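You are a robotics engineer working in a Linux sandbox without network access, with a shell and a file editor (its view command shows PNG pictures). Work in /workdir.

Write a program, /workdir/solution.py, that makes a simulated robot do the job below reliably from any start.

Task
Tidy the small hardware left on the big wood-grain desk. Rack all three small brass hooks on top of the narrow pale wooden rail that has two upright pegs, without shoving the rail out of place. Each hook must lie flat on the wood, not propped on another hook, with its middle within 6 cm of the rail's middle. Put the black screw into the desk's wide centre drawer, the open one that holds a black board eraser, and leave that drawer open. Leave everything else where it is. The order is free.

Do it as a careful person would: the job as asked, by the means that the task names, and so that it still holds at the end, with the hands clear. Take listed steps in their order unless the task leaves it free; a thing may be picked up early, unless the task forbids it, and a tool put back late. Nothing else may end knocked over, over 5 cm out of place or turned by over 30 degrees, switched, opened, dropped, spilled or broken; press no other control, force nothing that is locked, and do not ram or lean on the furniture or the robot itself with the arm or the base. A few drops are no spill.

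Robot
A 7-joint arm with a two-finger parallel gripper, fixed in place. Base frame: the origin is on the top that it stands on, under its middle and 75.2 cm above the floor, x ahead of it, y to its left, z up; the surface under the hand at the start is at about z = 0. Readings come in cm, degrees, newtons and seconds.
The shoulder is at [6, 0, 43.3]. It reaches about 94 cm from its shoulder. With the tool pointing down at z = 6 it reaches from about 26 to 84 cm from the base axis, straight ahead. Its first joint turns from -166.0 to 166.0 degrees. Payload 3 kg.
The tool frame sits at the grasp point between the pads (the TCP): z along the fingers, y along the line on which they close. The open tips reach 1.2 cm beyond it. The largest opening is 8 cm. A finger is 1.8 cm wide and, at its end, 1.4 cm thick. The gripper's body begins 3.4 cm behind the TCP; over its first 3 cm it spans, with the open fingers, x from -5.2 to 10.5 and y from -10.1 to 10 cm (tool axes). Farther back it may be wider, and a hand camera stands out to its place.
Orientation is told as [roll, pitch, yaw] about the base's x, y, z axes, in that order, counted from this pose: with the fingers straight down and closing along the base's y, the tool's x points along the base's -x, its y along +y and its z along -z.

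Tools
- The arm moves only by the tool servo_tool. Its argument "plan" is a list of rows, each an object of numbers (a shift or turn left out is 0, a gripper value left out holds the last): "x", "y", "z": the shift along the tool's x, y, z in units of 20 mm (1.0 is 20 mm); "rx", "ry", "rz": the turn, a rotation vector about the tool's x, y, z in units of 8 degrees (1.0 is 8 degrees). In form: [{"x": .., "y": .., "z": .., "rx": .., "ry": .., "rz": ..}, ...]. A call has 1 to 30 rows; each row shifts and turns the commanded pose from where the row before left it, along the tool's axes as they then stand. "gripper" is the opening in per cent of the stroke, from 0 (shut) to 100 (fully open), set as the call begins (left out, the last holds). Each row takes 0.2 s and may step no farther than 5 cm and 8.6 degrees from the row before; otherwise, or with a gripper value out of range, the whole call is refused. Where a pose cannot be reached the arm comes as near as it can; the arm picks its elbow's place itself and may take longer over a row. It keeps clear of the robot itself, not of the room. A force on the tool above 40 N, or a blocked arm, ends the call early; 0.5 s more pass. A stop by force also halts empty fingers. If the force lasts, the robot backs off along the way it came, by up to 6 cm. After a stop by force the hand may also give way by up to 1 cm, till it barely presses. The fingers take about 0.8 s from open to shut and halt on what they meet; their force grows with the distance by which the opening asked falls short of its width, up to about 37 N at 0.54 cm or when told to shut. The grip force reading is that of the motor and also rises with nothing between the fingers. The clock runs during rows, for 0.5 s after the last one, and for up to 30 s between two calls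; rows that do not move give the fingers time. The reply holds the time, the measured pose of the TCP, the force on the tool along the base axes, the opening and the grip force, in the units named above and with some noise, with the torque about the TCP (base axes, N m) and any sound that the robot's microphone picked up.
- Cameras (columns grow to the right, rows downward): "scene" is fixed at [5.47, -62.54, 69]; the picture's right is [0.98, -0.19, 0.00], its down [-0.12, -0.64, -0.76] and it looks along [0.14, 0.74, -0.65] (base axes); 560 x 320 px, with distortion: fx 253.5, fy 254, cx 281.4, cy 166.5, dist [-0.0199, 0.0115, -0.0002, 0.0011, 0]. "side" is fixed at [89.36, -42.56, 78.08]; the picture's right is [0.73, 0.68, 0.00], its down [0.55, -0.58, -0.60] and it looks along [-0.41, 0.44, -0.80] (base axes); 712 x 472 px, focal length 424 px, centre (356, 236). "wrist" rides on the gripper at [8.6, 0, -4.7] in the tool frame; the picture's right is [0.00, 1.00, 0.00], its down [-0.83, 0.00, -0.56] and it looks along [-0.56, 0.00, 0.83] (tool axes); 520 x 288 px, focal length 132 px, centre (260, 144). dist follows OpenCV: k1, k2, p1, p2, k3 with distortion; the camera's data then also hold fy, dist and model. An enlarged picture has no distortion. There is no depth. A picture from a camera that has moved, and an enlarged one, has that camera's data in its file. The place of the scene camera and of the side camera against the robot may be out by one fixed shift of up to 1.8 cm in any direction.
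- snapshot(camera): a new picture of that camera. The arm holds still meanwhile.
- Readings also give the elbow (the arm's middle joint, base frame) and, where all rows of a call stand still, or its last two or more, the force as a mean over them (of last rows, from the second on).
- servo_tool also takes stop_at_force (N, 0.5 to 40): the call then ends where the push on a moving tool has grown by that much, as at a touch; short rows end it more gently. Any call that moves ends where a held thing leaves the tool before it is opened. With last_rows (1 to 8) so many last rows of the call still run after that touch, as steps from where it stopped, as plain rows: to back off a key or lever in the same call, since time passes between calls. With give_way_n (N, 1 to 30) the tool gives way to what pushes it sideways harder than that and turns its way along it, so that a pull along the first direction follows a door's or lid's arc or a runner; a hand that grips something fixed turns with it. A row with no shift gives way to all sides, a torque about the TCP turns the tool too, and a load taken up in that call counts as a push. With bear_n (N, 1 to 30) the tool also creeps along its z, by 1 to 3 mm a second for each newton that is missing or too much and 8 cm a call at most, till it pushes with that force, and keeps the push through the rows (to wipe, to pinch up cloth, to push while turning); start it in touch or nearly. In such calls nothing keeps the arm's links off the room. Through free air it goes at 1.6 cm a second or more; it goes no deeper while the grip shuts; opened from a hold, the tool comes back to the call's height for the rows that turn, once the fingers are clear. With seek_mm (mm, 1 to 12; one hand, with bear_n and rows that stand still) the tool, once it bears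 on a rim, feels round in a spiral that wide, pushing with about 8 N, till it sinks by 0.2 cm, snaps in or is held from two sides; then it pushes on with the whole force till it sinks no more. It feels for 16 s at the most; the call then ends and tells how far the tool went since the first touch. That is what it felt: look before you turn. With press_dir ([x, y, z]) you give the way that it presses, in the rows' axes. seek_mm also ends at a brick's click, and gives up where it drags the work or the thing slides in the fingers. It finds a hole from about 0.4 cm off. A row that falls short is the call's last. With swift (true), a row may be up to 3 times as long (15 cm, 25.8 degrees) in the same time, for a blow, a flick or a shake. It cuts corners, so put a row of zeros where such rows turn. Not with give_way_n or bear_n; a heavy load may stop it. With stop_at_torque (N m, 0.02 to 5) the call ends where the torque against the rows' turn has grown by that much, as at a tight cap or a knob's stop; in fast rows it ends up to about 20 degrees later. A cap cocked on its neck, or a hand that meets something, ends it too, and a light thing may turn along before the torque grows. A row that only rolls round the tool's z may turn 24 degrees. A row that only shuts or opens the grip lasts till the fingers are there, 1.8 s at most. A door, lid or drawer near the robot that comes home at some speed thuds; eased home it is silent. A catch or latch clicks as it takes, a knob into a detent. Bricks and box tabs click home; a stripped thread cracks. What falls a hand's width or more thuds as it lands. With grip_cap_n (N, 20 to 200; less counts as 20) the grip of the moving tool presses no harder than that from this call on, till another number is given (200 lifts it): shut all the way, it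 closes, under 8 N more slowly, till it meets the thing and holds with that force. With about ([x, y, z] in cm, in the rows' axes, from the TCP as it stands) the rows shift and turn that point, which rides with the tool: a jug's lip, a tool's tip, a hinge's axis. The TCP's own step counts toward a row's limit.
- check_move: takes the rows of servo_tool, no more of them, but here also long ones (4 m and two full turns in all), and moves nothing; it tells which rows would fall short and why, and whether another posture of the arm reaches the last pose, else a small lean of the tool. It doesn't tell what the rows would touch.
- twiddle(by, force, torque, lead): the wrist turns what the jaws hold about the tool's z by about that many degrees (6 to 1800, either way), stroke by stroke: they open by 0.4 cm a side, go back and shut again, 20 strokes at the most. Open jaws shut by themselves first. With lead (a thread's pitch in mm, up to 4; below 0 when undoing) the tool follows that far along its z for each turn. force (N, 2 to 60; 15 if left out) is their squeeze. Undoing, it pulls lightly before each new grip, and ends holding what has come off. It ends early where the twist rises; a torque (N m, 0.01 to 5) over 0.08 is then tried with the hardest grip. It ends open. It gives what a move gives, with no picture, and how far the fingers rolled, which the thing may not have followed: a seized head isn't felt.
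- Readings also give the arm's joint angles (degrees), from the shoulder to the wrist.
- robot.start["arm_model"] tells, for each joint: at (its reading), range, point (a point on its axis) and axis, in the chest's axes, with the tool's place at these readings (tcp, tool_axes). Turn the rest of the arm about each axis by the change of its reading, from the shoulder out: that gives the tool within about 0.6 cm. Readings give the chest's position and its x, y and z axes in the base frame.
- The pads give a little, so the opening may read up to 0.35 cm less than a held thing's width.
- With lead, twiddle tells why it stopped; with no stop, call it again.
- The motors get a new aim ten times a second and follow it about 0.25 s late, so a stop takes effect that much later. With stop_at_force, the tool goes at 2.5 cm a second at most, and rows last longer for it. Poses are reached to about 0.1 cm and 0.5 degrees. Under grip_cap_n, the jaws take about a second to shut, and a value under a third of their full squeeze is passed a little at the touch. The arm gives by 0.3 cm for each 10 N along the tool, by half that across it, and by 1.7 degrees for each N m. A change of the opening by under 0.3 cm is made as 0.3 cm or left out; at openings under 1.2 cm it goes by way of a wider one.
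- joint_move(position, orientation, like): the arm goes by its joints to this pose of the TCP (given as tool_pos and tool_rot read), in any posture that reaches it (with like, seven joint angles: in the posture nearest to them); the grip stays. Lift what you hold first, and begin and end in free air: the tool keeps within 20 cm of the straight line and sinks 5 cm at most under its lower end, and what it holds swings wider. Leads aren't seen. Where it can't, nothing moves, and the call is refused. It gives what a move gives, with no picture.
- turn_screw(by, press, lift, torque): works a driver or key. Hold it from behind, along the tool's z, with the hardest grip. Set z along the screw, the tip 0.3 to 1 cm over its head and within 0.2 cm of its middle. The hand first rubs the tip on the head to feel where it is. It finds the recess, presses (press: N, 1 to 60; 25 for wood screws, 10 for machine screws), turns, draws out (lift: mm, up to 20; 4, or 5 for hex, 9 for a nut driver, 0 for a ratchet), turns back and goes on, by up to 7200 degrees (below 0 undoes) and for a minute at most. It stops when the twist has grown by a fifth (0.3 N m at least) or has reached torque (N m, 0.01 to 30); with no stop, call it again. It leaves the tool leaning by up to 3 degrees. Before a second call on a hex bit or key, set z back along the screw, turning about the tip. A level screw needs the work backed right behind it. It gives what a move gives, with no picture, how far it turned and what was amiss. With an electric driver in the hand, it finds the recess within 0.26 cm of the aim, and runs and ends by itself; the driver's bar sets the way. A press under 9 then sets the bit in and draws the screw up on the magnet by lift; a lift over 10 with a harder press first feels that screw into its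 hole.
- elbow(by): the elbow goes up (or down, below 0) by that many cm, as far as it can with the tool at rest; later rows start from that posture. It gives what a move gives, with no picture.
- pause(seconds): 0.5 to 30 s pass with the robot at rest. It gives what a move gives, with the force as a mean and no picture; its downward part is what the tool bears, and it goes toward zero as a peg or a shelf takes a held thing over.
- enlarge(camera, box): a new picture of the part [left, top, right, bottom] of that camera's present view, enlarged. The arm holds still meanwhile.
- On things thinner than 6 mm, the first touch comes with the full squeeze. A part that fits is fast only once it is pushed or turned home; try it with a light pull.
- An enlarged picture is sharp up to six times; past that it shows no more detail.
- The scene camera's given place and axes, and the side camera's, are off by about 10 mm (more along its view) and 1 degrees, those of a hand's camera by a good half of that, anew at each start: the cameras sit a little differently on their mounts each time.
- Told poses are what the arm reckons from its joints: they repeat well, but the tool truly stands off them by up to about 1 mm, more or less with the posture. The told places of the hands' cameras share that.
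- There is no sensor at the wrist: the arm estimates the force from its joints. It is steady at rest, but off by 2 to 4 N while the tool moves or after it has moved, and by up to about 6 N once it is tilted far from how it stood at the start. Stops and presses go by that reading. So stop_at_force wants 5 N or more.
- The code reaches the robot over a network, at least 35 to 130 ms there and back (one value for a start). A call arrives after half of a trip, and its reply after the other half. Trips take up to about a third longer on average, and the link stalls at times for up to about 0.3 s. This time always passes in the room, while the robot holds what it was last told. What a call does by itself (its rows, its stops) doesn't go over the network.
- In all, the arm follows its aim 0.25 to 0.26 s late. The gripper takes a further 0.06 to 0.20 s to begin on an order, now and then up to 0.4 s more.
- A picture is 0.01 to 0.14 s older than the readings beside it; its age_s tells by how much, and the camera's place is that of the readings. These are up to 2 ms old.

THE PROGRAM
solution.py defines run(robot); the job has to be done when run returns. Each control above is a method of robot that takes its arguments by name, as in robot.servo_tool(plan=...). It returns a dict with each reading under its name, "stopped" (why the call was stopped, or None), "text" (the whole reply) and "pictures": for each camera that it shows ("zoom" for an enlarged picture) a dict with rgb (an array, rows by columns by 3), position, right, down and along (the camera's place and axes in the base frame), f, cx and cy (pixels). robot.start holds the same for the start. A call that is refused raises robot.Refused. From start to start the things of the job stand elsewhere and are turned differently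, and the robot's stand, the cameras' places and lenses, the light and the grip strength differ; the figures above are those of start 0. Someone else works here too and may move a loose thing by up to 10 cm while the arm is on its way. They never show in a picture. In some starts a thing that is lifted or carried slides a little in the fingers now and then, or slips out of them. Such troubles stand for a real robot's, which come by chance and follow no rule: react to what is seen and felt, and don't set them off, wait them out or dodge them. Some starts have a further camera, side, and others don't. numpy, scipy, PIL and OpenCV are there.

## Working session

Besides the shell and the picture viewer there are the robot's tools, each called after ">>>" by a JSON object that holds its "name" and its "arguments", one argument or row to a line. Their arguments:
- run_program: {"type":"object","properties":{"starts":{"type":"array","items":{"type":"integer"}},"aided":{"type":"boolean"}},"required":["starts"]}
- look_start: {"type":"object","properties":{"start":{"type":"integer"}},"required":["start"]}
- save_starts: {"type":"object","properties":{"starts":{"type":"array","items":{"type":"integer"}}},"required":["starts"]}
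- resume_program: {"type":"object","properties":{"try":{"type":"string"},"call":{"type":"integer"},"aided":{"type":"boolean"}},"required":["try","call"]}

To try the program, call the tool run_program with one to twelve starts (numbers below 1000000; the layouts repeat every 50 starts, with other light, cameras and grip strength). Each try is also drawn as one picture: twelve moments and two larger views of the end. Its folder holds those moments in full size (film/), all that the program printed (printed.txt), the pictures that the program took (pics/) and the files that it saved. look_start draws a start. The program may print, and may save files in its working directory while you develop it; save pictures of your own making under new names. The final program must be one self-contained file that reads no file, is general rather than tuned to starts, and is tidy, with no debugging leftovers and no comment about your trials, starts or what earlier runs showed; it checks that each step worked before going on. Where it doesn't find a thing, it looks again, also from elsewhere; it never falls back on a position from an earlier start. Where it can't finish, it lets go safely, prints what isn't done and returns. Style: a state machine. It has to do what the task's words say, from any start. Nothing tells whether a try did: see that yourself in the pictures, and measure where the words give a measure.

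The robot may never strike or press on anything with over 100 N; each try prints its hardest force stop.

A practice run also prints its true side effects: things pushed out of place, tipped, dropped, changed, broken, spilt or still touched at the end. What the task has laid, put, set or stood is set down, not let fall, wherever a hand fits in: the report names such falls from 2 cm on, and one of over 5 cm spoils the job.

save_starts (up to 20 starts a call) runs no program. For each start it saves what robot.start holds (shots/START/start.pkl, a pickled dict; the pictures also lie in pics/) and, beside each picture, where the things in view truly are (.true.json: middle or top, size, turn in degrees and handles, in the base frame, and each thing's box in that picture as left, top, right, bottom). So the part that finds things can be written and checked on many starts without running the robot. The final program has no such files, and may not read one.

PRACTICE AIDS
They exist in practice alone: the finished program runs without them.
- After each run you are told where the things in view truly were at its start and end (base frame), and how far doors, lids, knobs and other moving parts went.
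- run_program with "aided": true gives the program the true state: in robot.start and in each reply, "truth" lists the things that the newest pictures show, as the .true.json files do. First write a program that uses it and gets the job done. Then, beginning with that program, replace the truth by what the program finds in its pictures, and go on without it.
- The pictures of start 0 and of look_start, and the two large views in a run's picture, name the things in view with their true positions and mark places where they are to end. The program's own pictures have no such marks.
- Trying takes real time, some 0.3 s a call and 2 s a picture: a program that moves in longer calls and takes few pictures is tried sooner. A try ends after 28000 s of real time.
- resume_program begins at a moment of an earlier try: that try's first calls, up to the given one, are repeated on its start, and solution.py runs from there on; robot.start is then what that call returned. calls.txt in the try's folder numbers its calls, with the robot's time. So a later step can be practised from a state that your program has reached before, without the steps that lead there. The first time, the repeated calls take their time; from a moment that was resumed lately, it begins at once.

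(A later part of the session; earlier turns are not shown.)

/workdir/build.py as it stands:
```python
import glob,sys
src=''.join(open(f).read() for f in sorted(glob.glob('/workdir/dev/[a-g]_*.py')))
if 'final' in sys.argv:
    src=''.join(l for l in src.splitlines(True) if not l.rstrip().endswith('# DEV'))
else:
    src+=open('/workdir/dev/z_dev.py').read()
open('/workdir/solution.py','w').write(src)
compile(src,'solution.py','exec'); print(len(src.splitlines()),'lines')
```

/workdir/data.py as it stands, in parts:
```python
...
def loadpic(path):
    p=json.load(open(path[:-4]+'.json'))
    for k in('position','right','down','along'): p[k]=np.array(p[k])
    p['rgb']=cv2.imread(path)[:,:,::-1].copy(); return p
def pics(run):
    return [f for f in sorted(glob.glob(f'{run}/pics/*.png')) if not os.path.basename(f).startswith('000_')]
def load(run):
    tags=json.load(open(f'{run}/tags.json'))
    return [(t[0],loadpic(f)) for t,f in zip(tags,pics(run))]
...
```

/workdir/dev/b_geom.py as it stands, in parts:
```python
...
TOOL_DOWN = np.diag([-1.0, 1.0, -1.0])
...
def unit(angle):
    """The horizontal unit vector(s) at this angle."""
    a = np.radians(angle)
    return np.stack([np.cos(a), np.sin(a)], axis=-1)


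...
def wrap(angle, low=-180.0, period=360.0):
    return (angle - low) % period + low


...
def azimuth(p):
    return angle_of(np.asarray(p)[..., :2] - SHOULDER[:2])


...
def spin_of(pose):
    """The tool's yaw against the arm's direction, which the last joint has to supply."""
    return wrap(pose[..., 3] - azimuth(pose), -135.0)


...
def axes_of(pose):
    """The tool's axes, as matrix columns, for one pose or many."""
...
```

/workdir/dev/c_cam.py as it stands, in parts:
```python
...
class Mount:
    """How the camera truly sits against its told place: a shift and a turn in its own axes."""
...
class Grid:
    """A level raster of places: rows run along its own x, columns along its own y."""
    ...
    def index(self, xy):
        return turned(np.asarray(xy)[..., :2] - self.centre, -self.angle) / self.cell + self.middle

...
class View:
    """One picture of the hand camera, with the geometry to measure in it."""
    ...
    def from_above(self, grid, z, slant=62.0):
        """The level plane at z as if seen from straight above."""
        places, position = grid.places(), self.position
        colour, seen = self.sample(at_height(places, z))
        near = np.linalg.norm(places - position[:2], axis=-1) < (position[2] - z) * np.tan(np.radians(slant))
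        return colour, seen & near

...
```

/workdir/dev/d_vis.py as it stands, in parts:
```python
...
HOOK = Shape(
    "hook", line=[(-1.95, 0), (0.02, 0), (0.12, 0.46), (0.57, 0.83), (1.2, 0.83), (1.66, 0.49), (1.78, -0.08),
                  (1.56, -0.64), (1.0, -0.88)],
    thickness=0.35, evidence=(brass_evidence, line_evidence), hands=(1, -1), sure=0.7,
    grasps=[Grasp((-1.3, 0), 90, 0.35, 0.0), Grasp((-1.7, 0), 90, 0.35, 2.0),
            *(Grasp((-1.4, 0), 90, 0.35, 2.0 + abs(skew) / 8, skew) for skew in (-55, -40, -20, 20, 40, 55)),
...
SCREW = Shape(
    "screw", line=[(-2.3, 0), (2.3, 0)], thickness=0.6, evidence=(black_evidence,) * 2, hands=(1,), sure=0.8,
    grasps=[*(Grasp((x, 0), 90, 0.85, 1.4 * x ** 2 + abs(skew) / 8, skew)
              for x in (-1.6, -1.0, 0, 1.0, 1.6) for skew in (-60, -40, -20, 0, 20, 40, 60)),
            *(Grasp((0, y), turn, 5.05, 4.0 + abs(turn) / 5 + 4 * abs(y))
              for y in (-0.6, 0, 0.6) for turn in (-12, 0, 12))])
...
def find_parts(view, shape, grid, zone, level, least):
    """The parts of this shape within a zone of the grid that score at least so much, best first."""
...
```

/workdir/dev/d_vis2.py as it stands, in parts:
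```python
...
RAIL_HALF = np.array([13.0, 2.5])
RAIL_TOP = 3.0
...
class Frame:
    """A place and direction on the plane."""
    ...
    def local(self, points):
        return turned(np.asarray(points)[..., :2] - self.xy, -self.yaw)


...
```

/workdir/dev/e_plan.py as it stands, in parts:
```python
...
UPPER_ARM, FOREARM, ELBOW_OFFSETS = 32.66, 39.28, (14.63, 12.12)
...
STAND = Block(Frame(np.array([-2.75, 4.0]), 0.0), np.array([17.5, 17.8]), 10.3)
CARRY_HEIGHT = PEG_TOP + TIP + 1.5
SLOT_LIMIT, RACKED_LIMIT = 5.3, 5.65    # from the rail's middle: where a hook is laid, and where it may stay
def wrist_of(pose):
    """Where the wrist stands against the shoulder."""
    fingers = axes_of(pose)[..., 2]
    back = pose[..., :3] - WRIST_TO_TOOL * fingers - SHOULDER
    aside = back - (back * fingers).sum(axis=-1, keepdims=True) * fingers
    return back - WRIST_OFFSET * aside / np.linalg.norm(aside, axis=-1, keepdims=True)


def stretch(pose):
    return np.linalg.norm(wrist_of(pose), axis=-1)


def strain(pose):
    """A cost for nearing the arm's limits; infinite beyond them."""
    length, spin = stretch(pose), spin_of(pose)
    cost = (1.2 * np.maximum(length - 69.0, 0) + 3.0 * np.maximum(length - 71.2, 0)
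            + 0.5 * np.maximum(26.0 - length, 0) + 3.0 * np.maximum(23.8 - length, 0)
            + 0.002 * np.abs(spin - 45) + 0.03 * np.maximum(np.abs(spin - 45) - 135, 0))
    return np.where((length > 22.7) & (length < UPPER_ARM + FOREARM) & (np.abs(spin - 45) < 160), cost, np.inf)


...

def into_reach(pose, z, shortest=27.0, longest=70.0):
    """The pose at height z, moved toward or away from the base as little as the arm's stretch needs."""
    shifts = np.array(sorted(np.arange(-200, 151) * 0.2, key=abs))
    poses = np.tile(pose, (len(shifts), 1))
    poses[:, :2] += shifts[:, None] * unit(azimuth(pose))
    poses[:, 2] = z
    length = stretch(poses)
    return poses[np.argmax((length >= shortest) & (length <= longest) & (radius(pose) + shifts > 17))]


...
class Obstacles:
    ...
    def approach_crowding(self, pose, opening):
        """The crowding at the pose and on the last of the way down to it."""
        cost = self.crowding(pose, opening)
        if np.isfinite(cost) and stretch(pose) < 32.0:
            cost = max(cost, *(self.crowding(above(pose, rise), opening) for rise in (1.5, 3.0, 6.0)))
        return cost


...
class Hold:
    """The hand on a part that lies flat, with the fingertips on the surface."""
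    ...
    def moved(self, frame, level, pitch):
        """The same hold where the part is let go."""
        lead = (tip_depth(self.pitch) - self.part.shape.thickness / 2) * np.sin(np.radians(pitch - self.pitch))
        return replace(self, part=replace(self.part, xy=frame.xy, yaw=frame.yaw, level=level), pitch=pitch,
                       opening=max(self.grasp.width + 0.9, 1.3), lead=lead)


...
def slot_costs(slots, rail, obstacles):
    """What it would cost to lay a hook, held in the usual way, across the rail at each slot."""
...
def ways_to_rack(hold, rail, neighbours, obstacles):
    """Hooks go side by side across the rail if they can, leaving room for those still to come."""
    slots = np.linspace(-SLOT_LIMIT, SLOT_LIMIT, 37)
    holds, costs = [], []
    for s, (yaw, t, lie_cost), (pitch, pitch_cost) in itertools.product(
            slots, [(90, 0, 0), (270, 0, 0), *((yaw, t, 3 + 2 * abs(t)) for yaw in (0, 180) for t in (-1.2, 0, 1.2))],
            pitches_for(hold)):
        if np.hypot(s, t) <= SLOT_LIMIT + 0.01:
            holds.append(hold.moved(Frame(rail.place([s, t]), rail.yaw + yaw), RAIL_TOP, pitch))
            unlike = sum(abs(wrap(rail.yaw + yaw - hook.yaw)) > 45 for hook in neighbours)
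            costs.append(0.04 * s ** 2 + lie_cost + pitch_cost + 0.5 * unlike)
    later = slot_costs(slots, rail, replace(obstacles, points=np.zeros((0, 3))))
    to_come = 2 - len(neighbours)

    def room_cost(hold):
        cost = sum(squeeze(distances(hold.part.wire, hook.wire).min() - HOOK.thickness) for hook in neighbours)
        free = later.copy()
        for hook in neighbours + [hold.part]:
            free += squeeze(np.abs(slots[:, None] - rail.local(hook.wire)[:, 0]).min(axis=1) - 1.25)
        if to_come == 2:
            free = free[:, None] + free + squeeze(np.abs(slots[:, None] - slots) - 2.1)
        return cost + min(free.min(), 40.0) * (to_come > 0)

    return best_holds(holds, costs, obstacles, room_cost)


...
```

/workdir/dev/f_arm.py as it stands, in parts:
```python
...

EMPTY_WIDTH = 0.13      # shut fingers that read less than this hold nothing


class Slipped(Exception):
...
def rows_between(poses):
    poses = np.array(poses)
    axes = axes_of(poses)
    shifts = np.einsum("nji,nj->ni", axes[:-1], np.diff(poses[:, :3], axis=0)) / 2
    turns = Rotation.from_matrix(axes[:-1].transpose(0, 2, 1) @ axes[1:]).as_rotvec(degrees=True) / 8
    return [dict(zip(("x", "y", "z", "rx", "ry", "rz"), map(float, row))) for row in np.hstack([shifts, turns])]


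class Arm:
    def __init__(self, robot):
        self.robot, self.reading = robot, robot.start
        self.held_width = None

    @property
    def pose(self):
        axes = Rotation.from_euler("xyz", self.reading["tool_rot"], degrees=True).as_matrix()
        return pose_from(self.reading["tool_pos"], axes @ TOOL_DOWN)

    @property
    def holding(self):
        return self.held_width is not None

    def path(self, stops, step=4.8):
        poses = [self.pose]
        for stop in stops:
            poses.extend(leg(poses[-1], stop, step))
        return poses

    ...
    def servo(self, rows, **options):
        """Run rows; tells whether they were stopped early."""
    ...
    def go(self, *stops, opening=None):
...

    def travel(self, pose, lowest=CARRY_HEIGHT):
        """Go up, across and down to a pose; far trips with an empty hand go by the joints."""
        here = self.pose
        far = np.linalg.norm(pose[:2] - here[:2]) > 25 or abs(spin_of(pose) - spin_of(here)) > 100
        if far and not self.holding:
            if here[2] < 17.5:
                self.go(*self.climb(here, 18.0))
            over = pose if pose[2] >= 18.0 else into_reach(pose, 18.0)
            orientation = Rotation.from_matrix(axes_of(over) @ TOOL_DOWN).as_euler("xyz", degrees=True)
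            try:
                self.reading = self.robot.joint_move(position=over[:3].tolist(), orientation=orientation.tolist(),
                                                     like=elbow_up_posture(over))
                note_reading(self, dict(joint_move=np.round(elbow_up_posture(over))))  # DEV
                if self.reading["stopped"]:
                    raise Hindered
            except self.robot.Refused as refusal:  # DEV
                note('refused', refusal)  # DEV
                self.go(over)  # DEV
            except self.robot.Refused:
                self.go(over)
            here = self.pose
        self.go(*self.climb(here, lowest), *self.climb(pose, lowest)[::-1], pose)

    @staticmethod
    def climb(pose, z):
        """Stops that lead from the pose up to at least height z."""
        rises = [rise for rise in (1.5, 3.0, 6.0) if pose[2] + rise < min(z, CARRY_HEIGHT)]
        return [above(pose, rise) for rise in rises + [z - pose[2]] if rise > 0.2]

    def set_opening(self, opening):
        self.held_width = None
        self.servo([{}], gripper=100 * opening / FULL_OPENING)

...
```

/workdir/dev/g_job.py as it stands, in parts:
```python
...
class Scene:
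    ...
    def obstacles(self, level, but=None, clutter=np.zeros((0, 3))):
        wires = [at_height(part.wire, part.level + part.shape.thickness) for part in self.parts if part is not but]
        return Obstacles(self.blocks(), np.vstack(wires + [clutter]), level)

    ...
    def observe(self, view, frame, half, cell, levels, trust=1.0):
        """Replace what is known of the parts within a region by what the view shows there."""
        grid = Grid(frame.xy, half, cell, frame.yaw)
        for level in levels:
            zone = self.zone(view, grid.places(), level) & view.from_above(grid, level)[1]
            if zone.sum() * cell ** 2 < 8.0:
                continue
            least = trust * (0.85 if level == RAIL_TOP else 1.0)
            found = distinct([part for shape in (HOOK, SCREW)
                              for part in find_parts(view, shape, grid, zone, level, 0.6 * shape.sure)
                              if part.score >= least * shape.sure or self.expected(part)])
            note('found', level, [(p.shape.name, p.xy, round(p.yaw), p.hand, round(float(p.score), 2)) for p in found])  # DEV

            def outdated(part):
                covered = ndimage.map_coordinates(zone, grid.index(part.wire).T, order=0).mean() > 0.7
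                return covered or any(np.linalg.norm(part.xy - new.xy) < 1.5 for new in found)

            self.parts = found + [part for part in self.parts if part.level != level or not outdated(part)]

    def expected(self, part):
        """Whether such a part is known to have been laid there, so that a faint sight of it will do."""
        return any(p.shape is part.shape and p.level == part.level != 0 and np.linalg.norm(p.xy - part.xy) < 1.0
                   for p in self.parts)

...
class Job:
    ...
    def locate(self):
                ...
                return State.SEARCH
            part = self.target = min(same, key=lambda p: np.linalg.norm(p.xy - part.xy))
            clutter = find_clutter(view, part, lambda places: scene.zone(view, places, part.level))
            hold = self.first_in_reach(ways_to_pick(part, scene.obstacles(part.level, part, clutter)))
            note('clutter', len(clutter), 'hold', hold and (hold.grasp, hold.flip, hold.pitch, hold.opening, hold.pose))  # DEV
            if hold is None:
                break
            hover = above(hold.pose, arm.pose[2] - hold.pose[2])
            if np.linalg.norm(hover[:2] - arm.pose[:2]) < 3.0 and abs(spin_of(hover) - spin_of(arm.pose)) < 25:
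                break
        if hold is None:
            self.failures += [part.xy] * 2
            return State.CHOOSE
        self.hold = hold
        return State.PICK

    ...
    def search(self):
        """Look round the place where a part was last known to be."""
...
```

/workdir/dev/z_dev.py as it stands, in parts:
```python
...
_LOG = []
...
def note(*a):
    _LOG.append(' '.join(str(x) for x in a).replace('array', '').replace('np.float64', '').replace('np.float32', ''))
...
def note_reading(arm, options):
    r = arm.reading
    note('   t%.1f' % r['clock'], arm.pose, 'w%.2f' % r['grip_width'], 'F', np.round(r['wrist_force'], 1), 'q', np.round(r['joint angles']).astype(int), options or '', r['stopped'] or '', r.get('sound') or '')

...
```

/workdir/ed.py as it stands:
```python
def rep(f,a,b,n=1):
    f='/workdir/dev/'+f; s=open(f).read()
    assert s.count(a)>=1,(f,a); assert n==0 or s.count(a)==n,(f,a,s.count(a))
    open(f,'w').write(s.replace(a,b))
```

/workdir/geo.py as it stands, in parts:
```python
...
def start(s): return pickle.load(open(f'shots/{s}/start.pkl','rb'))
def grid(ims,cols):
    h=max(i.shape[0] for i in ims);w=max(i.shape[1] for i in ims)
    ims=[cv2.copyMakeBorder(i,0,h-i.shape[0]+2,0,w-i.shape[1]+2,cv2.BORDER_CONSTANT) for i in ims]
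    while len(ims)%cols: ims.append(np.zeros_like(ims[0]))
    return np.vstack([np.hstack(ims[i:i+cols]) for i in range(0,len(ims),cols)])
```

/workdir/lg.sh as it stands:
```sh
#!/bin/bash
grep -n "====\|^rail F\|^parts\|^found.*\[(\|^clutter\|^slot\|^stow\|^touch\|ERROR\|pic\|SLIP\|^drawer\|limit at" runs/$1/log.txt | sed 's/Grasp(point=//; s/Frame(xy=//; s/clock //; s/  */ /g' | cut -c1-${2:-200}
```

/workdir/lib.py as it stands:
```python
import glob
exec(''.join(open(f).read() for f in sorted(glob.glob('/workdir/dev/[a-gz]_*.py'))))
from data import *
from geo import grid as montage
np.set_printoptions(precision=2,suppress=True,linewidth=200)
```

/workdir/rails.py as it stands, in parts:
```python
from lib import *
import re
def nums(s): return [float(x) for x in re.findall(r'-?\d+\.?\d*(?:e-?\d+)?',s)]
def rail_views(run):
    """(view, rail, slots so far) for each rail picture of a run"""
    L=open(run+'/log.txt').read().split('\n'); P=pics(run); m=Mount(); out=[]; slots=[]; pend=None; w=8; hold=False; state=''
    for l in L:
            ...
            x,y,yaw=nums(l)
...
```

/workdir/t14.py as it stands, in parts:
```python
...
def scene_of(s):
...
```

View /workdir/runs/013_start21/film.png

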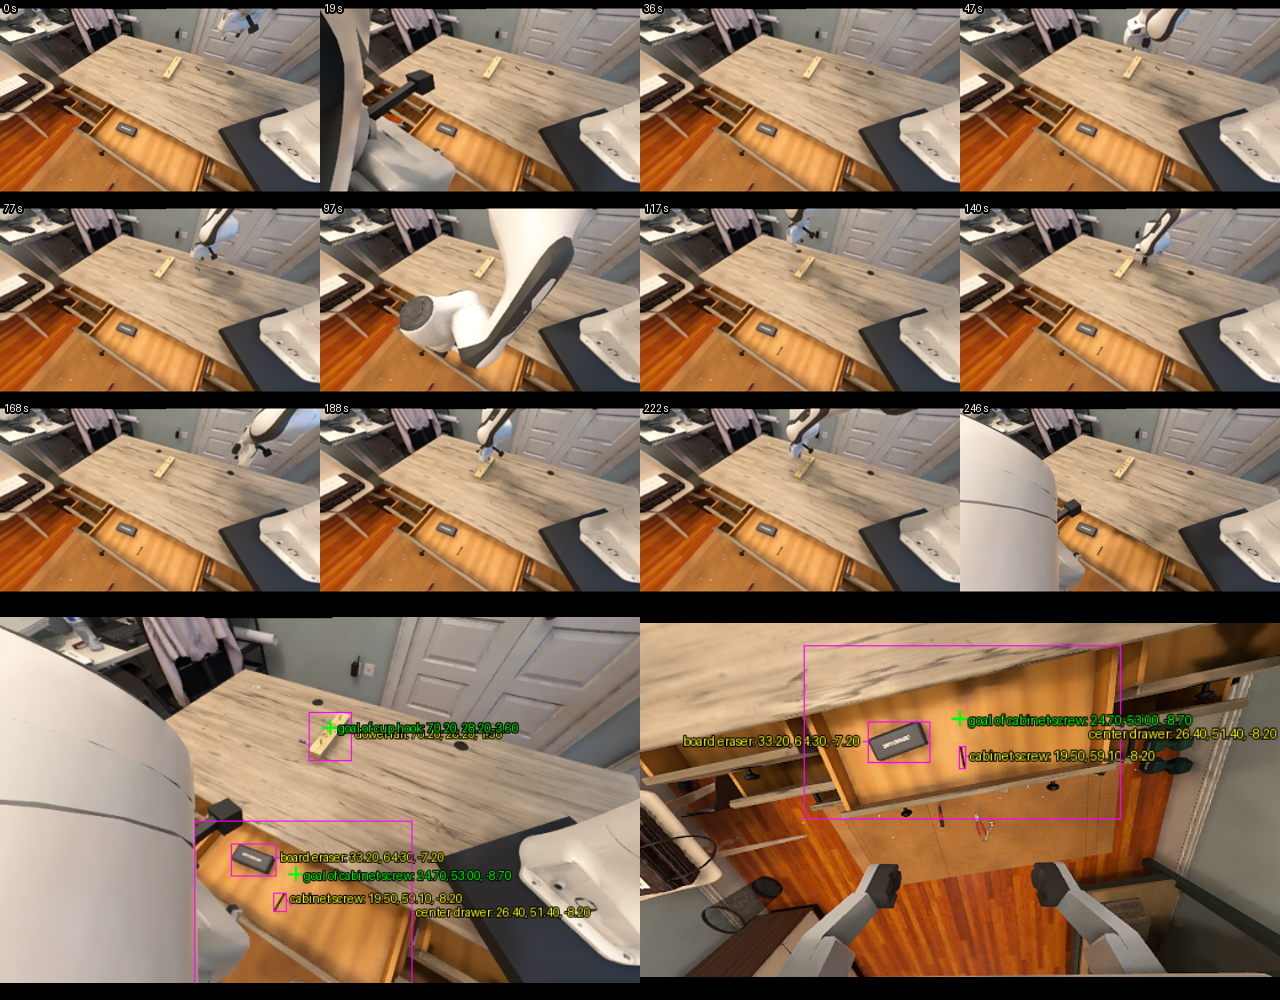

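```bash
cd /workdir && sed -n 62,84p runs/013_start39/log.txt | sed 's/  */ /g' | cut -c1-260; python - <<'EOF'
import glob,re,os,json
import numpy as np
rows=[]
for r in sorted(glob.glob('/workdir/runs/0*_start*')):
    if not os.path.exists(r+'/log.txt') or int(r[14:17])<6: continue
    Q=np.array([[int(x) for x in re.search(r' q \[(.*?)\]',l)[1].split()] for l in open(r+'/log.txt') if l.startswith('   t') and ' q [' in l])
    rows.append((r[14:],int(np.abs(Q[:,2]).max()),int(np.abs(Q[:,4]).max()),int(Q[:,5].min())))
print([x for x in rows if x[2]>45 or x[3]<12 or x[1]>40])
import pickle
st=pickle.load(open('/workdir/shots/39/start.pkl','rb'))
print([ (j['range']) for j in st['arm_model']['joints']] if 'joints' in st['arm_model'] else st['arm_model'])
EOF
./lg.sh 013_start37 200 | sed -n '/^10[0-9]/,/SURVEY 188/p' | grep -v "\[pic" | head -50
```

```text
 [pic 14]
steps [0.14 0.14 0.17 0.67]
ranked cost 3.9 = 3.9 + 0.0
go [ 32.62 29.75 20. 204.55 13.64 6.23]
 t52.9 [ 32.54 29.82 20. -155.16 13.76 6.69] w7.99 F [-0.6 1.2 -0.1] q [ 102 27 -64 141 -119 -22 -38] 
 [pic 15]
rail score 0.93
ranked cost 2.0 = 2.0 + 0.0
go [ 36.65 26.92 12.05 197.89 14.28 4.61]
 t54.9 [ 36.73 26.86 12.12 -162.25 14.41 4.2 ] w7.99 F [ 1.8 -0.1 -0.3] q [ 50 26 -17 139 -115 -3 -47] 
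 [pic 16]
steps [0.9 0.97 0.72 0.63]
rail Frame(xy=([43.37, 29.12]), yaw=(114.49219598808152))
found 3.0 []
parts [('screw', ([17.41, 26.82]), 76, 0.0, 1.0), ('hook', ([10.41, 32.69]), 299, 0.0, 0.92), ('hook', ([23.13, 40.29]), 136, 0.0, 0.78), ('hook', ([44.89, 55.84]), 228, 0.0, 0.71), ('screw', ([43.75, 59.13]), 46, 0.0, 0.58)]
==== CHOOSE clock 55
==== LOCATE clock 55
ranked cost 2.6 = 2.4 + 0.2
go [ 17.66 27.79 8.82 255.77 -1.23 -4.85]
 t68.4 [ 17.58 27.77 8.87 -104.21 -1.37 -4.6 ] w7.99 F [ 0.4 0.6 -0.3] q [ 88 36 -30 140 -126 -20 -67] 
 [pic 17]
found 0.0 [('screw', ([17.63, 27. ]), 256, 1, 0.88)]
ranked cost 2.3 = 2.1 + 0.2
[('006_start0', 26, 46, -22), ('006_start1', 45, 117, -23), ('006_start17', 34, 43, -27), ('006_start30', 36, 30, -2), ('007_start12', 66, 90, -17), ('007_start22', 47, 112, -30), ('007_start3', 36, 75, -2), ('007_start32', 33, 49, 1), ('007_start33', 40, 60, -16), ('007_start38', 74, 60, -33), ('007_start4', 27, 55, -20), ('007_start8', 21, 30, -33), ('008_start0', 55, 33, -20), ('009_start10', 46, 67, -28), ('009_start15', 56, 92, -19), ('009_start19', 34, 33, -15), ('009_start23', 44, 65, -4), ('009_start28', 28, 56, -15), ('009_start33', 32, 61, -16), ('009_start38', 52, 52, -25), ('009_start4', 34, 45, -20), ('011_start4', 39, 46, -13), ('012_start10', 21, 66, -27), ('012_start11', 40, 50, -12), ('012_start13', 33, 39, 3), ('012_start14', 30, 44, -26), ('012_start16', 31, 31, -5), ('012_start2', 51, 61, -17), ('012_start5', 50, 71, -3), ('012_start6', 60, 47, -16), ('012_start7', 30, 65, -20), ('012_start9', 32, 67, -4), ('013_start18', 37, 84, -32), ('013_start20', 37, 47, -20), ('013_start21', 23, 39, -10), ('013_start24', 34, 113, -27), ('013_start25', 26, 62, -11), ('013_start26', 26, 43, -12), ('013_start27', 29, 53, -15), ('013_start29',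 46, 66, -24), ('013_start31', 32, 62, -23), ('013_start34', 41, 58, -3), ('013_start37', 34, 66, -15), ('013_start39', 64, 165, -33)]
{'at': [15.53, 13.83, 0.3, 137.64, -0.15, 28.46, 15.84], 'range': [[-164.0, 164.0], [-99.0, 99.0], [-164.0, 164.0], [6.0, 174.0], [-164.0, 164.0], [-33.0, 179.0], [-209.0, 119.0]], 'point': [[6.0, 0.0, 0.0], [6.0, 0.0, 0.0], [13.28, 2.02, 30.69], [20.98, 4.21, 28.72], [45.59, 11.22, -1.08], [45.59, 11.22, -1.08], [54.07, 13.64, -11.77]], 'axis': [[0.0, 0.0, 1.0], [-0.2677, 0.9635, 0.0], [0.2303, 0.064, 0.971], [-0.2726, 0.9621, 0.0013], [0.4592, 0.1313, -0.8786], [-0.2749, 0.9615, 0.0], [0.0013, 0.0004, -1.0]], 'slides': [False, False, False, False, False, False, False], 'tcp': [54.08, 13.65, -21.77], 'tool_axes': [[-1.0, -0.002, -0.0013], [-0.002, 1.0, 0.0004], [0.0013, 0.0004, -1.0]]}
103:touch True [ 0.03 0.03 -0.06] early 0.00
108:==== CHECK_DRAWER 102
113:found -8.7 [('screw', ([23.25, 61.98]), 135, 1, 1.0)]
114:==== CHOOSE 104
115:==== CHECK_RAIL 104
122:rail ([44.13, 40.61]), yaw=(45.029343633944976))
125:==== CHOOSE 108
126:==== LOCATE 108
134:found 0.0 [('hook', ([27.94, 27.43]), 384, 1, 1.0)]
137:clutter 0 hold ((-1.3, 0), closing=90, width=0.35, cost=0.0, skew=0.0), 0, 0, (2.1500000000000004), ([ 26.75, 26.9 , 1.25, 384.13, 0. , 0. ]))
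138:==== PICK 114
145:touch True [ 0.05 -0.01 -0.03] early 0.00
150:==== RACK 128
156:rail ([44.12, 40.57]), yaw=(45.06936173911046))
160:slot (([3.53, 0. ]), (90.0), 0, ([ 47.54, 42.15, 4.25, 135.07, -0. , 0. ]))
167:touch True [ 0.04 0.06 -0.06] early 0.00
172:==== CHECK_RAIL 145
178:rail ([44.12, 40.58]), yaw=(45.073160289000356))
179:found 3.0 [('hook', ([46.63, 43.05]), 135, 1, 0.98)]
181:==== CHOOSE 146
182:==== LOCATE 146
190:found 0.0 [('hook', ([62.94, 59.58]), 340, 1, 1.0)]
193:clutter 0 hold ((-1.4, 0), closing=90, width=0.35, cost=4.5, skew=20), 180, -30, (2.9500846697043315), ([ 61.63, 60.06, 1.53, 539.67, 30. , -0.18]))
194:==== PICK 152
201:touch True [ 0.03 0.06 -0.06] early 0.00
206:==== RACK 166
212:rail ([44.09, 40.6 ]), yaw=(44.95039667100073))
213:found 3.0 [('hook', ([46.6 , 43.04]), 135, 1, 0.99)]
216:slot (([0., 0.]), (90.0), -30, ([ 45.08, 39.61, 4.53, 314.95, -21.19, 21.23]))
223:touch True [ 0.03 0.07 -0. ] early 0.00
228:==== CHECK_RAIL 186
234:rail ([44.15, 40.6 ]), yaw=(45.0950225883262))
235:found 3.0 [('hook', ([46.61, 43. ]), 135, 1, 0.99), ('hook', ([44.22, 40.52]), 135, 1, 0.98)]
237:==== CHOOSE 188
238:==== SURVEY 188
```

```bash
cd /workdir && python - <<'EOF'
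import glob,re,os,collections
import numpy as np
C=collections.Counter(); D=collections.Counter(); ex={}
for r in sorted(glob.glob('/workdir/runs/0*_start*')):
    if not os.path.exists(r+'/log.txt') or int(r[14:17])<9: continue
    for l in open(r+'/log.txt'):
        if l.startswith('===='): st=l.split()[1]
        if l.startswith('   t') and ' q [' in l:
            q=[int(x) for x in re.search(r' q \[(.*?)\]',l)[1].split()]
            if q[5]<0: C[st]+=1; ex.setdefault(st,[]).append(re.sub(r' +',' ',re.sub(r' w.* q',' q',l.strip()))[:90])
            if abs(q[4])>70 or abs(q[2])>55: D[st]+=1
print(C,D)
for k,v in ex.items(): print(k,*v[::max(1,len(v)//5)][:5],sep='\n   ')
EOF
```

```text
Counter({'PICK': 275, 'RACK': 88, 'LOCATE': 29, 'STOW': 13, 'RECOVER': 10, 'SEARCH': 6, 'SURVEY': 4, 'CHECK_RAIL': 1}) Counter({'RACK': 16, 'RECOVER': 10, 'PICK': 7, 'SEARCH': 6, 'SURVEY': 3, 'CHECK_RAIL': 2, 'LOCATE': 2, 'CHECK_DRAWER': 1})
STOW
   t110.7 [51.09 14.66 9.06 0.09 14.9 -0.08] q [ 30 34 -7 144 12 -12 13]
   t173.9 [ 6.42 40.47 -6.73 -15.6 -4.84 1.25] q [ 80 58 8 134 9 -13 91]
   t178.0 [ 6.42 40.62 -7.39 -15.1 -4.85 1.21] q [ 80 60 8 133 9 -13 90] {'gripper': (30.0000
   t87.3 [ 37.6 -26.09 8.33 70.41 -3.26 -9.45] q [-16 31 -20 150 -10 -2 -94]
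   t94.8 [ 37.54 -26.04 -6.48 70.41 -3.26 -9.45] q [-20 60 -14 134 -9 -15 -89]
LOCATE
   t174.7 [34.58 13.08 8.79 0.5 0.2 -0.2 ] q [ 27 24 -4 165 -10 -9 32]
   t63.4 [ 16.4 29.67 8.71 102.3 -0.04 0.2 ] q [ 71 24 -1 165 -4 -9 -29]
   t204.7 [38.91 1.35 8.79 1.8 0.22 -0.49] q [ 4 25 0 162 4 -7 -2]
   t203.1 [ 38.46 -16.47 8.78 0.1 0. -0.3 ] q [-26 26 0 157 2 -3 -28]
   t182.4 [ 42.89 0.83 8.78 -37.3 0.06 0.08] q [ 1 26 0 156 -1 -2 39]
PICK
   t176.8 [34.72 12.95 8.78 -0. 0. 0.2 ] q [ 25 24 -3 164 -10 -9 32] {'gripper': (26.87500000
   t178.0 [ 33.47 -20.48 1.28 -16.6 0.25 0.13] q [-40 42 5 152 12 -15 -31]
   t135.6 [ 40.25 28.47 1.28 138.6 0.22 -0.06] q [ 39 44 0 137 -5 -1 -94]
   t73.3 [ 29.62 20.7 1.9 159.2 0. 0. ] q [ 48 42 -10 156 -22 -19 -98]
   t166.3 [ 36.7 14.16 8.76 127.2 -0.08 -0.06] q [ 25 25 -1 161 -5 -6 -98] {'gripper': (26.87
RACK
   t235.9 [ 23.29 28.19 8.6 153.9 0.36 0.05] q [ 57 27 -11 156 -62 -5 -45]
   t227.2 [34.96 3.79 4.22 83.9 -0.29 0.13] q [ 13 37 -9 162 -17 -19 -62] {'stop_at_force': 5
   t192.3 [29.2 1.61 4.38 69.2 -3.62 -9.54] q [ 30 38 -16 169 -4 -20 -49] {'stop_at_force': 5
   t153.1 [ 19.71 34.08 8.02 153.4 0.13 0.27] q [ 65 28 -3 155 -25 -3 -66] {'gripper': 100.0}
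   t179.4 [ 16.67 39.23 9.14 -173.7 14.91 1.65] q [108 32 -31 150 -31 -2 -74]
SURVEY
   t47.1 [ 34.96 34.11 8.54 -176.5 15.17 0.93] q [ 78 36 -30 144 -40 -8 -89]
   t50.6 [ 47.65 11.21 8.56 137.99 11.08 -10.11] q [ 38 33 -26 142 -62 -2 -60]
   t52.9 [ 32.54 29.82 20. -155.16 13.76 6.69] q [ 102 27 -64 141 -119 -22 -38]
   t54.9 [ 36.73 26.86 12.12 -162.25 14.41 4.2 ] q [ 50 26 -17 139 -115 -3 -47]
RECOVER
   t90.9 [ 17.7 27. 11.99 -103.5 -3.48 -14.49] q [ 92 38 -30 131 -151 -33 -38]
   t95.3 [ 17.56 26.98 2.04 -103.4 -3.45 -14.49] q [ 83 52 -21 124 -144 -25 -43] {'stop_at_fo
   t100.0 [ 17.71 27.03 1.44 -104. -3.6 -14.46] q [ 83 54 -20 123 -144 -25 -43] {'stop_at_for
   t102.7 [ 17.66 27.06 8.06 -103.9 -3.58 -14.46] q [ 88 44 -26 129 -147 -30 -41]
   t107.0 [ 17.84 27.37 14.27 -104. -3.39 -13.58] q [ 85 33 -21 131 -164 -33 -24]
SEARCH
   t105.0 [ 17.66 27.06 8.05 -103.9 -3.58 -14.46] q [ 88 44 -26 129 -147 -30 -41] {'gripper':
   t106.1 [ 17.92 27.48 13.42 -104.07 -3.31 -14.02] q [ 85 34 -20 130 -164 -33 -24]
   t107.8 [ 17.83 27.37 14.26 -104. -3.39 -13.58] q [ 85 33 -21 131 -164 -33 -24] {'gripper':
   t108.6 [ 17.84 27.35 14.68 -104.05 -2.95 -13.39] q [ 86 32 -21 132 -164 -33 -24]
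   t110.3 [ 17.77 27.26 15. -103.99 -3.12 -12.93] q [ 86 31 -21 132 -164 -33 -24] {'gripper':
CHECK_RAIL
   t203.5 [ 36.56 26.93 8.58 -161.91 14.29 4.56] q [ 70 36 -30 153 -27 -21 -124]
```

```bash
cd /workdir && python - <<'EOF'
from ed import rep
s=open('dev/e_plan.py').read()
a=s.index('def strain(pose):'); b=s.index('def into_reach(')
new='''def posture(pose):
    """Joint angles that about reach the pose with the arm in an upright plane and the elbow up."""
    wrist = wrist_of(pose)
    length = np.clip(np.linalg.norm(wrist, axis=-1), 22.0, 71.5)
    at_shoulder, at_elbow = np.degrees(np.arccos([
        (UPPER_ARM ** 2 + length ** 2 - FOREARM ** 2) / (2 * UPPER_ARM * length),
        (UPPER_ARM ** 2 + FOREARM ** 2 - length ** 2) / (2 * UPPER_ARM * FOREARM)]))
    shoulder = (np.degrees(np.arctan2(np.linalg.norm(wrist[..., :2], axis=-1), wrist[..., 2]))
                - at_shoulder - ELBOW_OFFSETS[0])
    elbow = 180 - at_elbow + sum(ELBOW_OFFSETS)
    bend = 180 - shoulder - elbow - (pose[..., 4:] * unit(azimuth(pose))).sum(axis=-1)
    return np.stack(np.broadcast_arrays(azimuth(pose), shoulder, 0, elbow, 0, bend, -spin_of(pose)), axis=-1)


def strain(pose):
    """A cost for nearing the arm's limits, infinite beyond them, and for leaning aside with a straight wrist."""
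    length, spin = stretch(pose), spin_of(pose)
    aside = np.abs((pose[..., 4:] * unit(azimuth(pose) + 90)).sum(axis=-1))
    cost = (1.2 * np.maximum(length - 69.0, 0) + 3.0 * np.maximum(length - 71.2, 0)
            + 0.5 * np.maximum(26.0 - length, 0) + 3.0 * np.maximum(23.8 - length, 0)
            + 0.002 * np.abs(spin - 45) + 0.03 * np.maximum(np.abs(spin - 45) - 135, 0)
            + np.arctan2(aside, np.abs(posture(pose)[..., 5]) + 5.0))
    return np.where((length > 22.7) & (length < UPPER_ARM + FOREARM) & (np.abs(spin - 45) < 160), cost, np.inf)


'''
open('dev/e_plan.py','w').write(s[:a]+new+s[b:])
s=open('dev/f_arm.py').read()
a=s.index('    def travel('); b=s.index('    @staticmethod\n    def climb')
new='''    def travel(self, pose, lowest=CARRY_HEIGHT):
        """Go up, across and down to a pose."""
        here = self.pose
        far = np.linalg.norm(pose[:2] - here[:2]) > 25 or abs(spin_of(pose) - spin_of(here)) > 100
        if (far or self.twisted) and not self.holding:
            self.swing_to(pose if pose[2] >= SWING_HEIGHT else into_reach(pose, SWING_HEIGHT))
        self.go(*self.climb(self.pose, lowest), *self.climb(pose, lowest)[::-1], pose)

    def swing_to(self, pose):
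        """Go by the joints, high over the desk, into the plain posture for this pose."""
        if self.pose[2] < SWING_HEIGHT - 0.5:
            blocked = self.servo(rows_between(self.path(self.climb(self.pose, SWING_HEIGHT))) + [{}])
            if blocked and self.pose[2] < STAND.top + 2.0:
                raise Hindered
        orientation = Rotation.from_matrix(axes_of(pose) @ TOOL_DOWN).as_euler("xyz", degrees=True)
        try:
            self.reading = self.robot.joint_move(position=pose[:3].tolist(), orientation=orientation.tolist(),
                                                 like=posture(pose).tolist())
            note_reading(self, dict(joint_move=np.round(posture(pose))))  # DEV
        except self.robot.Refused:
            note('refused')  # DEV
            self.go(pose)
        if self.reading["stopped"]:
            raise Hindered

'''
open('dev/f_arm.py','w').write(s[:a]+new+s[b:])
rep('f_arm.py','''    def path(self, stops, step=4.8):''','''    @property
    def twisted(self):
        """Whether the upper arm or the forearm has rolled far out of the plain posture."""
        angles = self.reading["joint angles"]
        return abs(angles[2]) > 60 or abs(angles[4]) > 75

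    def path(self, stops, step=4.8):''')
rep('f_arm.py','''EMPTY_WIDTH = 0.13      # shut fingers that read less than this hold nothing
''','''EMPTY_WIDTH = 0.13      # shut fingers that read less than this hold nothing
SWING_HEIGHT = 18.0     # from here up, a move by the joints stays clear of the desk and the robot's stand
''')
rep('g_job.py','''            if np.linalg.norm(hover[:2] - arm.pose[:2]) < 3.0 and abs(spin_of(hover) - spin_of(arm.pose)) < 25:
''','''            close = np.linalg.norm(hover[:2] - arm.pose[:2]) < 3.0 and abs(spin_of(hover) - spin_of(arm.pose)) < 25
            if close and not arm.twisted:
''')
rep('g_job.py','''                covered = ndimage.map_coordinates(zone, grid.index(part.wire).T, order=0).mean() > 0.7
                return covered or any(np.linalg.norm(part.xy - new.xy) < 1.5 for new in found)
''','''                in_view = ndimage.map_coordinates(zone, grid.index(part.wire).T, order=0).mean()
                return (in_view > (0.7 if level == RAIL_TOP else 0.99)
                        or any(np.linalg.norm(part.xy - new.xy) < 1.5 for new in found))
''')
EOF
python build.py; grep -n "elbow_up" dev/[a-g]*.py; ./lg.sh 013_start18 200 | grep "slot\|clutter\|rail (" ; for s in 27 29; do grep -B3 -A3 "passed its limit" runs/013_start$s/log.txt | sed 's/ q \[[^]]*\]//; s/  */ /g' | cut -c1-200; done
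```

```text
1622 lines
64:rail ([43.24, 10.81]), yaw=(9.579323643288607))
79:clutter 0 hold ((0, 0), closing=90, width=0.85, cost=0.0, skew=0), 0, 0, (2.4000000000000004), ([29.09, -6.86, 1.25, 12.13, 0. , 0. ]))
124:rail ([43.21, 10.81]), yaw=(9.581602483980138))
136:clutter 0 hold ((-1.3, 0), closing=90, width=0.35, cost=0.0, skew=0.0), 180, 0, (2.1500000000000004), ([ 47.3 , -2.19, 1.25, 369.6 , 0. , 0. ]))
155:rail ([43.15, 10.85]), yaw=(9.59112625087553))
159:slot (([0.88, 0. ]), (0.0), 0, ([ 42.74, 10.78, 4.25, 189.59, -0. , -0. ]))
178:rail ([43.21, 10.79]), yaw=(9.578810323334846))
193:clutter 0 hold ((-1.3, 0), closing=90, width=0.35, cost=0.0, skew=0.0), 0, 0, (2.1500000000000004), ([62.79, 3.91, 1.25, 30.68, 0. , 0. ]))
212:rail ([43.16, 10.85]), yaw=(9.576765185644172))
216:slot (([-4.12, -0. ]), (90.0), 0, ([39.31, 8.88, 4.25, 99.58, -0. , 0. ]))
234:rail ([43.21, 10.79]), yaw=(9.580384305489613))
249:clutter 0 hold ((-1.3, 0), closing=90, width=0.35, cost=0.0, skew=0.0), 0, 0, (2.1500000000000004), ([ 38.31, -16.46, 1.25, 359.67, 0. , -0. ]))
268:rail ([43.15, 10.85]), yaw=(9.579521227396558))
272:slot (([5.01, 0. ]), (-90.0), 20, ([ 47.81, 13.33, 4.48, 279.58, 3.33, -19.72]))
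290:rail ([43.12, 10.86]), yaw=(9.599282876912472))
 t79.2 [ 24.65 -10.45 2.08 4.4 -29.91 -2.3 ] w2.35 F [ 1. 2.6 -0.8] {'stop_at_force': 10} 
go [ 24.7 -10.4 2.13 364.71 -29.9 -2.46]
 t80.2 [ 24.63 -10.43 2.23 5. -29.89 -2.61] w2.35 F [ 0.7 2.4 -1.7] 
 t83.6 [ 24.79 -10.4 1.52 4.5 -29.91 -2.35] w2.35 F [0.4 0.9 1.1] {'stop_at_force': 5} stopped in row 14: the force on the tool passed its limit at 40 N (the readings are from after the stop); the com
touch True [ 0.09 0. -0.01] early 0.00
 t85.0 [ 24.8 -10.4 1.52 4.5 -29.91 -2.35] w0.77 F [1.4 1.5 0.9] {'gripper': 0} 
 t86.2 [ 24.8 -10.4 1.52 4.5 -29.91 -2.35] w0.77 F [1.3 1.5 0.2] 
 t67.1 [ 24.67 11.59 2.01 -143.86 -8. -6.33] w2.38 F [ 0.7 -1. 1.9] {'stop_at_force': 10} 
go [ 24.58 11.62 1.99 216.2 -8.07 -5.91]
 t68.0 [ 24.53 11.61 1.92 -143.81 -8.21 -5.88] w2.38 F [ 1.1 -1.9 1.4] 
 t71.3 [ 24.58 11.66 1.37 -143.81 -7.81 -5.59] w2.38 F [ 0.7 -0.6 2.2] {'stop_at_force': 5} stopped in row 14: the force on the tool passed its limit at 40 N (the readings are from after the stop); th
touch True [-0. 0.04 -0.02] early 0.00
 t72.4 [ 24.58 11.66 1.37 -143.81 -7.89 -5.65] w0.78 F [ 1.1 -0.7 1.7] {'gripper': 0} 
 t73.6 [ 24.58 11.66 1.37 -143.81 -7.89 -5.65] w0.78 F [ 1.3 -0.8 1.7] 
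```

```bash
cd /workdir && sed -n 148,160p runs/013_start18/log.txt | sed 's/  */ /g' | cut -c1-260; python - <<'EOF'
from t14 import *
sc=scene_of(18); p=[p for p in sc.parts if abs(p.xy[0]-46)<1][0]
h=Hold(p,HOOK.grasps[0],180,0,2.15); sc.parts.remove(p)
slots=np.linspace(-SLOT_LIMIT, SLOT_LIMIT, 37)
print(slot_costs(slots,sc.rail,sc.obstacles(RAIL_TOP)).round(1))
for q in itertools.islice(ways_to_rack(h,sc.rail,[],sc.obstacles(RAIL_TOP)),6): print(sc.rail.local(q.part.xy),wrap(q.part.yaw-sc.rail.yaw),q.pitch,stretch(q.pose),lib._LOG[-1] if 0 else cost())
for yaw in (90,270):
    q=h.moved(Frame(sc.rail.xy,sc.rail.yaw+yaw),RAIL_TOP,0); print(q.pose,strain(q.pose),stretch(q.pose),sc.obstacles(RAIL_TOP).approach_crowding(q.pose,q.opening))
EOF
```

```text
 t128.3 [47.28 -2.13 8.09 9.6 -0.03 0.2 ] w0.25 F [ 0.1 -0.6 0.4] q [ -8 29 2 148 -14 3 -2] 
==== RACK clock 128
ranked cost 3.5 = 3.5 + 0.0
go [ 45.19 4. 8.55 -73.8 -4.19 14.4 ]
 t131.6 [ 45.24 4.01 8.56 -73.64 -3.92 14.38] w0.25 F [-0.2 -2. 0.4] q [-18 29 21 148 29 9 46] 
 [pic 20]
steps [0.97 0.91 0.88 0.82]
rail Frame(xy=([43.15, 10.85]), yaw=(9.59112625087553))
found 3.0 [('screw', ([44.54, 8.53]), 10, 1, 0.87)]
ranked cost 4.5 = 3.3 + 1.2
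check [ 42.74 10.78 4.25 189.59 -0. -0. ] d 34.7 spin 173 every row is in reach
slot (([0.88, 0. ]), (0.0), 0, ([ 42.74, 10.78, 4.25, 189.59, -0. , -0. ]))
go [ 42.74 10.78 8.05 189.59 -0. -0. ]
[15.  15.   5.7  2.   0.7  0.7  0.6  0.5  0.4  0.4  0.3  0.2  0.2  0.2  0.1  0.1  0.1  0.1  0.1  0.1  0.1  0.1  0.1  0.2  0.2  0.2  0.3  0.4  0.4  0.5  0.6  0.7  0.8  2.   5.7 15.  15. ]
[-3.53 -0.  ] -90.0 0 32.344601074082796 1.2
[0. 0.] -90.0 0 35.269572448519355 1.2
[3.53 0.  ] -90.0 0 38.29541957099612 1.2
[-3.83 -0.  ] -90.0 0 32.10625732008907 1.2
[3.24 0.  ] -90.0 0 38.03998353810422 1.2
[-0.29  0.  ] -90.0 0 35.02162515089729 1.2
[ 43.4    9.52   4.25 279.     0.    -0.  ] 0.438771720917839 34.992261581334695 0.0
[ 43.    12.08   4.25 459.    -0.     0.  ] 0.07182342270352365 35.269572448519355 0.0
```

```bash
cd /workdir && grep -c "found 3.0.*screw" runs/01[23]_*/log.txt | grep -v ":0"; grep -h "^parts" runs/01[23]_*/log.txt | python -c "
import sys,re
T=[]
for l in sys.stdin:
    ps=re.findall(r\"\('(\w+)', \(\[.*?\]\), -?\d+, (-?[\d.]+), ([\d.]+)\)\",l)
    T.append(([float(p[2]) for p in ps if p[0]=='screw'],[float(p[2]) for p in ps if p[0]=='hook']))
for t in T: print(t)
"; grep -h "^found 0.0" runs/01[23]_*/log.txt | python -c "
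import sys,re
S=[];H=[]
for l in sys.stdin:
    for n,s in re.findall(r\"\('(\w+)', \(\[.*?\]\), -?\d+, -?1, ([\d.]+)\)\",l): (S if n=='screw' else H).append(float(s))
print(sorted(S)[:12],sorted(H)[:12])"
python - <<'EOF'
from ed import rep
rep('g_job.py','''                              if part.score >= least * shape.sure or self.expected(part)])
''','''                              if self.borne(part) and (part.score >= least * shape.sure or self.expected(part))])
''')
rep('g_job.py','''    def expected(self, part):''','''    def borne(self, part):
        """Whether the part could lie there; a line along the rail's edge is a shadow."""
        return part.level != RAIL_TOP or (np.abs(self.rail.local(part.xy)) < RAIL_HALF - 0.4).all()

    def expected(self, part):''')
rep('e_plan.py','to_come = 2 - len(neighbours)','to_come = 2 - sum(part.shape is HOOK for part in neighbours)')
EOF
```

```text
runs/013_start18/log.txt:4
runs/013_start29/log.txt:3
runs/013_start31/log.txt:1
([1.0], [0.91, 0.91, 0.87])
([1.0, 0.58], [0.98, 0.92, 0.82])
([1.0], [0.99, 0.89, 0.85])
([1.0], [0.96, 0.94, 0.84])
([1.0], [0.95, 0.9, 0.83])
([1.0, 0.59], [0.97, 0.94, 0.9])
([1.0, 0.66], [0.98, 0.86, 0.84])
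([1.0, 0.73, 0.6], [0.97, 0.94, 0.91])
([1.0], [0.99, 0.93, 0.91])
([1.0, 0.59], [0.98, 0.98, 0.95])
([1.0], [0.99, 0.98, 0.95])
([1.0], [0.96, 0.92, 0.84])
([0.99], [0.94, 0.9, 0.72])
([1.0], [0.97, 0.95, 0.9])
([1.0], [0.78, 0.6, 0.57])
([1.0], [0.97, 0.89, 0.86])
([1.0, 0.6], [0.99, 0.97, 0.95])
([1.0, 0.6], [0.98, 0.94, 0.9])
([0.99, 0.64], [0.98, 0.94, 0.91])
([0.78, 0.65], [1.0, 0.99, 0.98])
([1.0], [0.98, 0.98, 0.97])
([1.0, 0.61], [0.99, 0.98, 0.98])
([1.0, 0.58], [0.92, 0.78, 0.71])
[0.86, 0.87, 0.88, 0.91, 0.95, 0.96, 0.97, 0.99, 1.0, 1.0, 1.0, 1.0] [0.71, 0.74, 0.76, 0.89, 0.94, 0.97, 0.98, 0.98, 0.98, 0.99, 0.99, 0.99]
```

```bash
cd /workdir && grep -n "^found 0.0.*'hook'[^']*, 0\.[78][0-9]\?)" runs/0{09,12,13}_*/log.txt | cut -c1-220; grep -n "^parts.*0.57)\|^parts.*'screw', [^']*0.78)" runs/013*/log.txt | cut -c1-330; cat u5.py
```

```text
runs/012_start11/log.txt:77:found 0.0 [('screw', ([33.75, 22.92]), 171, 1, 1.0), ('hook', ([29.31, 28.73]), 280, 1, 0.71)]
runs/012_start14/log.txt:208:found 0.0 [('hook', ([ 34.23, -43.33]), 153, -1, 0.98), ('hook', ([ 46.12, -44.65]), 191, 1, 0.89)]
runs/012_start14/log.txt:225:found 0.0 [('hook', ([ 34.18, -43.31]), 152, -1, 0.76)]
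runs/013_start39/log.txt:202:found 0.0 [('screw', ([17.54, 26.81]), 75, 1, 1.0), ('hook', ([10.46, 32.62]), 299, 1, 1.0), ('hook', ([23.15, 40.25]), 137, 1, 0.74)]
runs/013_start25/log.txt:66:parts [('screw', ([45.8 , 10.04]), 66, 0.0, 1.0), ('hook', ([85.17, -1.14]), 42, 0.0, 0.78), ('hook', ([69.76, -0.74]), 232, 0.0, 0.6), ('hook', ([43.97,  0.04]), 323, 0.0, 0.57)]
runs/013_start34/log.txt:63:parts [('hook', ([67.13, 40.5 ]), 63, 0.0, 1.0), ('hook', ([24.98, 37.54]), 197, 0.0, 0.99), ('hook', ([59.8 , 14.02]), 54, 0.0, 0.98), ('screw', ([34.95, 47.7 ]), 59, 0.0, 0.78), ('screw', ([76.44, 27.74]), 0, 0.0, 0.65)]
from rails import *
import sys
run=sys.argv[1]; xy=np.array([float(sys.argv[2]),float(sys.argv[3])]); z=float(sys.argv[4]) if len(sys.argv)>4 else 0
m=Mount(); m.error=np.array(nums([l for l in open(run+'/log.txt') if l.startswith('mount')][0])[:6])
ims=[]
for n,f in enumerate(pics(run),1):
    v=View(loadpic(f),m); g=Grid(xy,12,0.08); c,s=v.from_above(g,z)
    if s[150,150]:
        c=(c*s[...,None]).astype(np.uint8).copy(); cv2.putText(c,str(n),(3,15),0,0.5,(255,0,0)); ims.append(c)
cv2.imwrite('view/a.png',montage(ims[:12],4)[:,:,::-1])
```

```bash
cd /workdir && cat > u8.py <<'EOF'
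from rails import *
import sys
ims=[]
for spec in sys.argv[1:]:
    run,x,y,kind=spec.split(':'); run='runs/'+run; xy=np.array([float(x),float(y)])
    m=Mount(); m.error=np.array(nums([l for l in open(run+'/log.txt') if l.startswith('mount')][0])[:6])
    row=[]
    for n,f in enumerate(pics(run),1):
        if n<6 or 'zoom' not in f: continue
        v=View(loadpic(f),m); cell=0.14 if n<13 else 0.07
        g=Grid(xy,4.2,cell); c,s=v.from_above(g,0.2)
        if s[g.middle[0],g.middle[1]]:
            sh=HOOK if kind=='h' else SCREW
            ps=find_parts(v,sh,g,np.ones(g.shape,bool),0.0,0.3)
            e=sh.evidence[0](c,cell)*s
            c=cv2.resize((c*s[...,None]).astype(np.uint8),(150,150)); e=cv2.resize(np.repeat((e*255).astype(np.uint8)[...,None],3,2),(150,150))
            cv2.putText(c,f'{n} {ps[0].score if ps else 0:.2f}',(3,15),0,0.5,(255,0,0)); row+=[c,e]
    ims+=(row+[np.zeros((150,150,3),np.uint8)]*8)[:8]
cv2.imwrite('view/a.png',montage(ims,8)[:,:,::-1])
EOF
python u8.py 013_start25:44:0:h 013_start25:69.8:-0.7:h 013_start34:35.2:48:s 013_start39:44.9:55.8:h 012_start14:34.2:-43.3:h 013_start34:76.4:27.8:s
```

```text
(no output)
```

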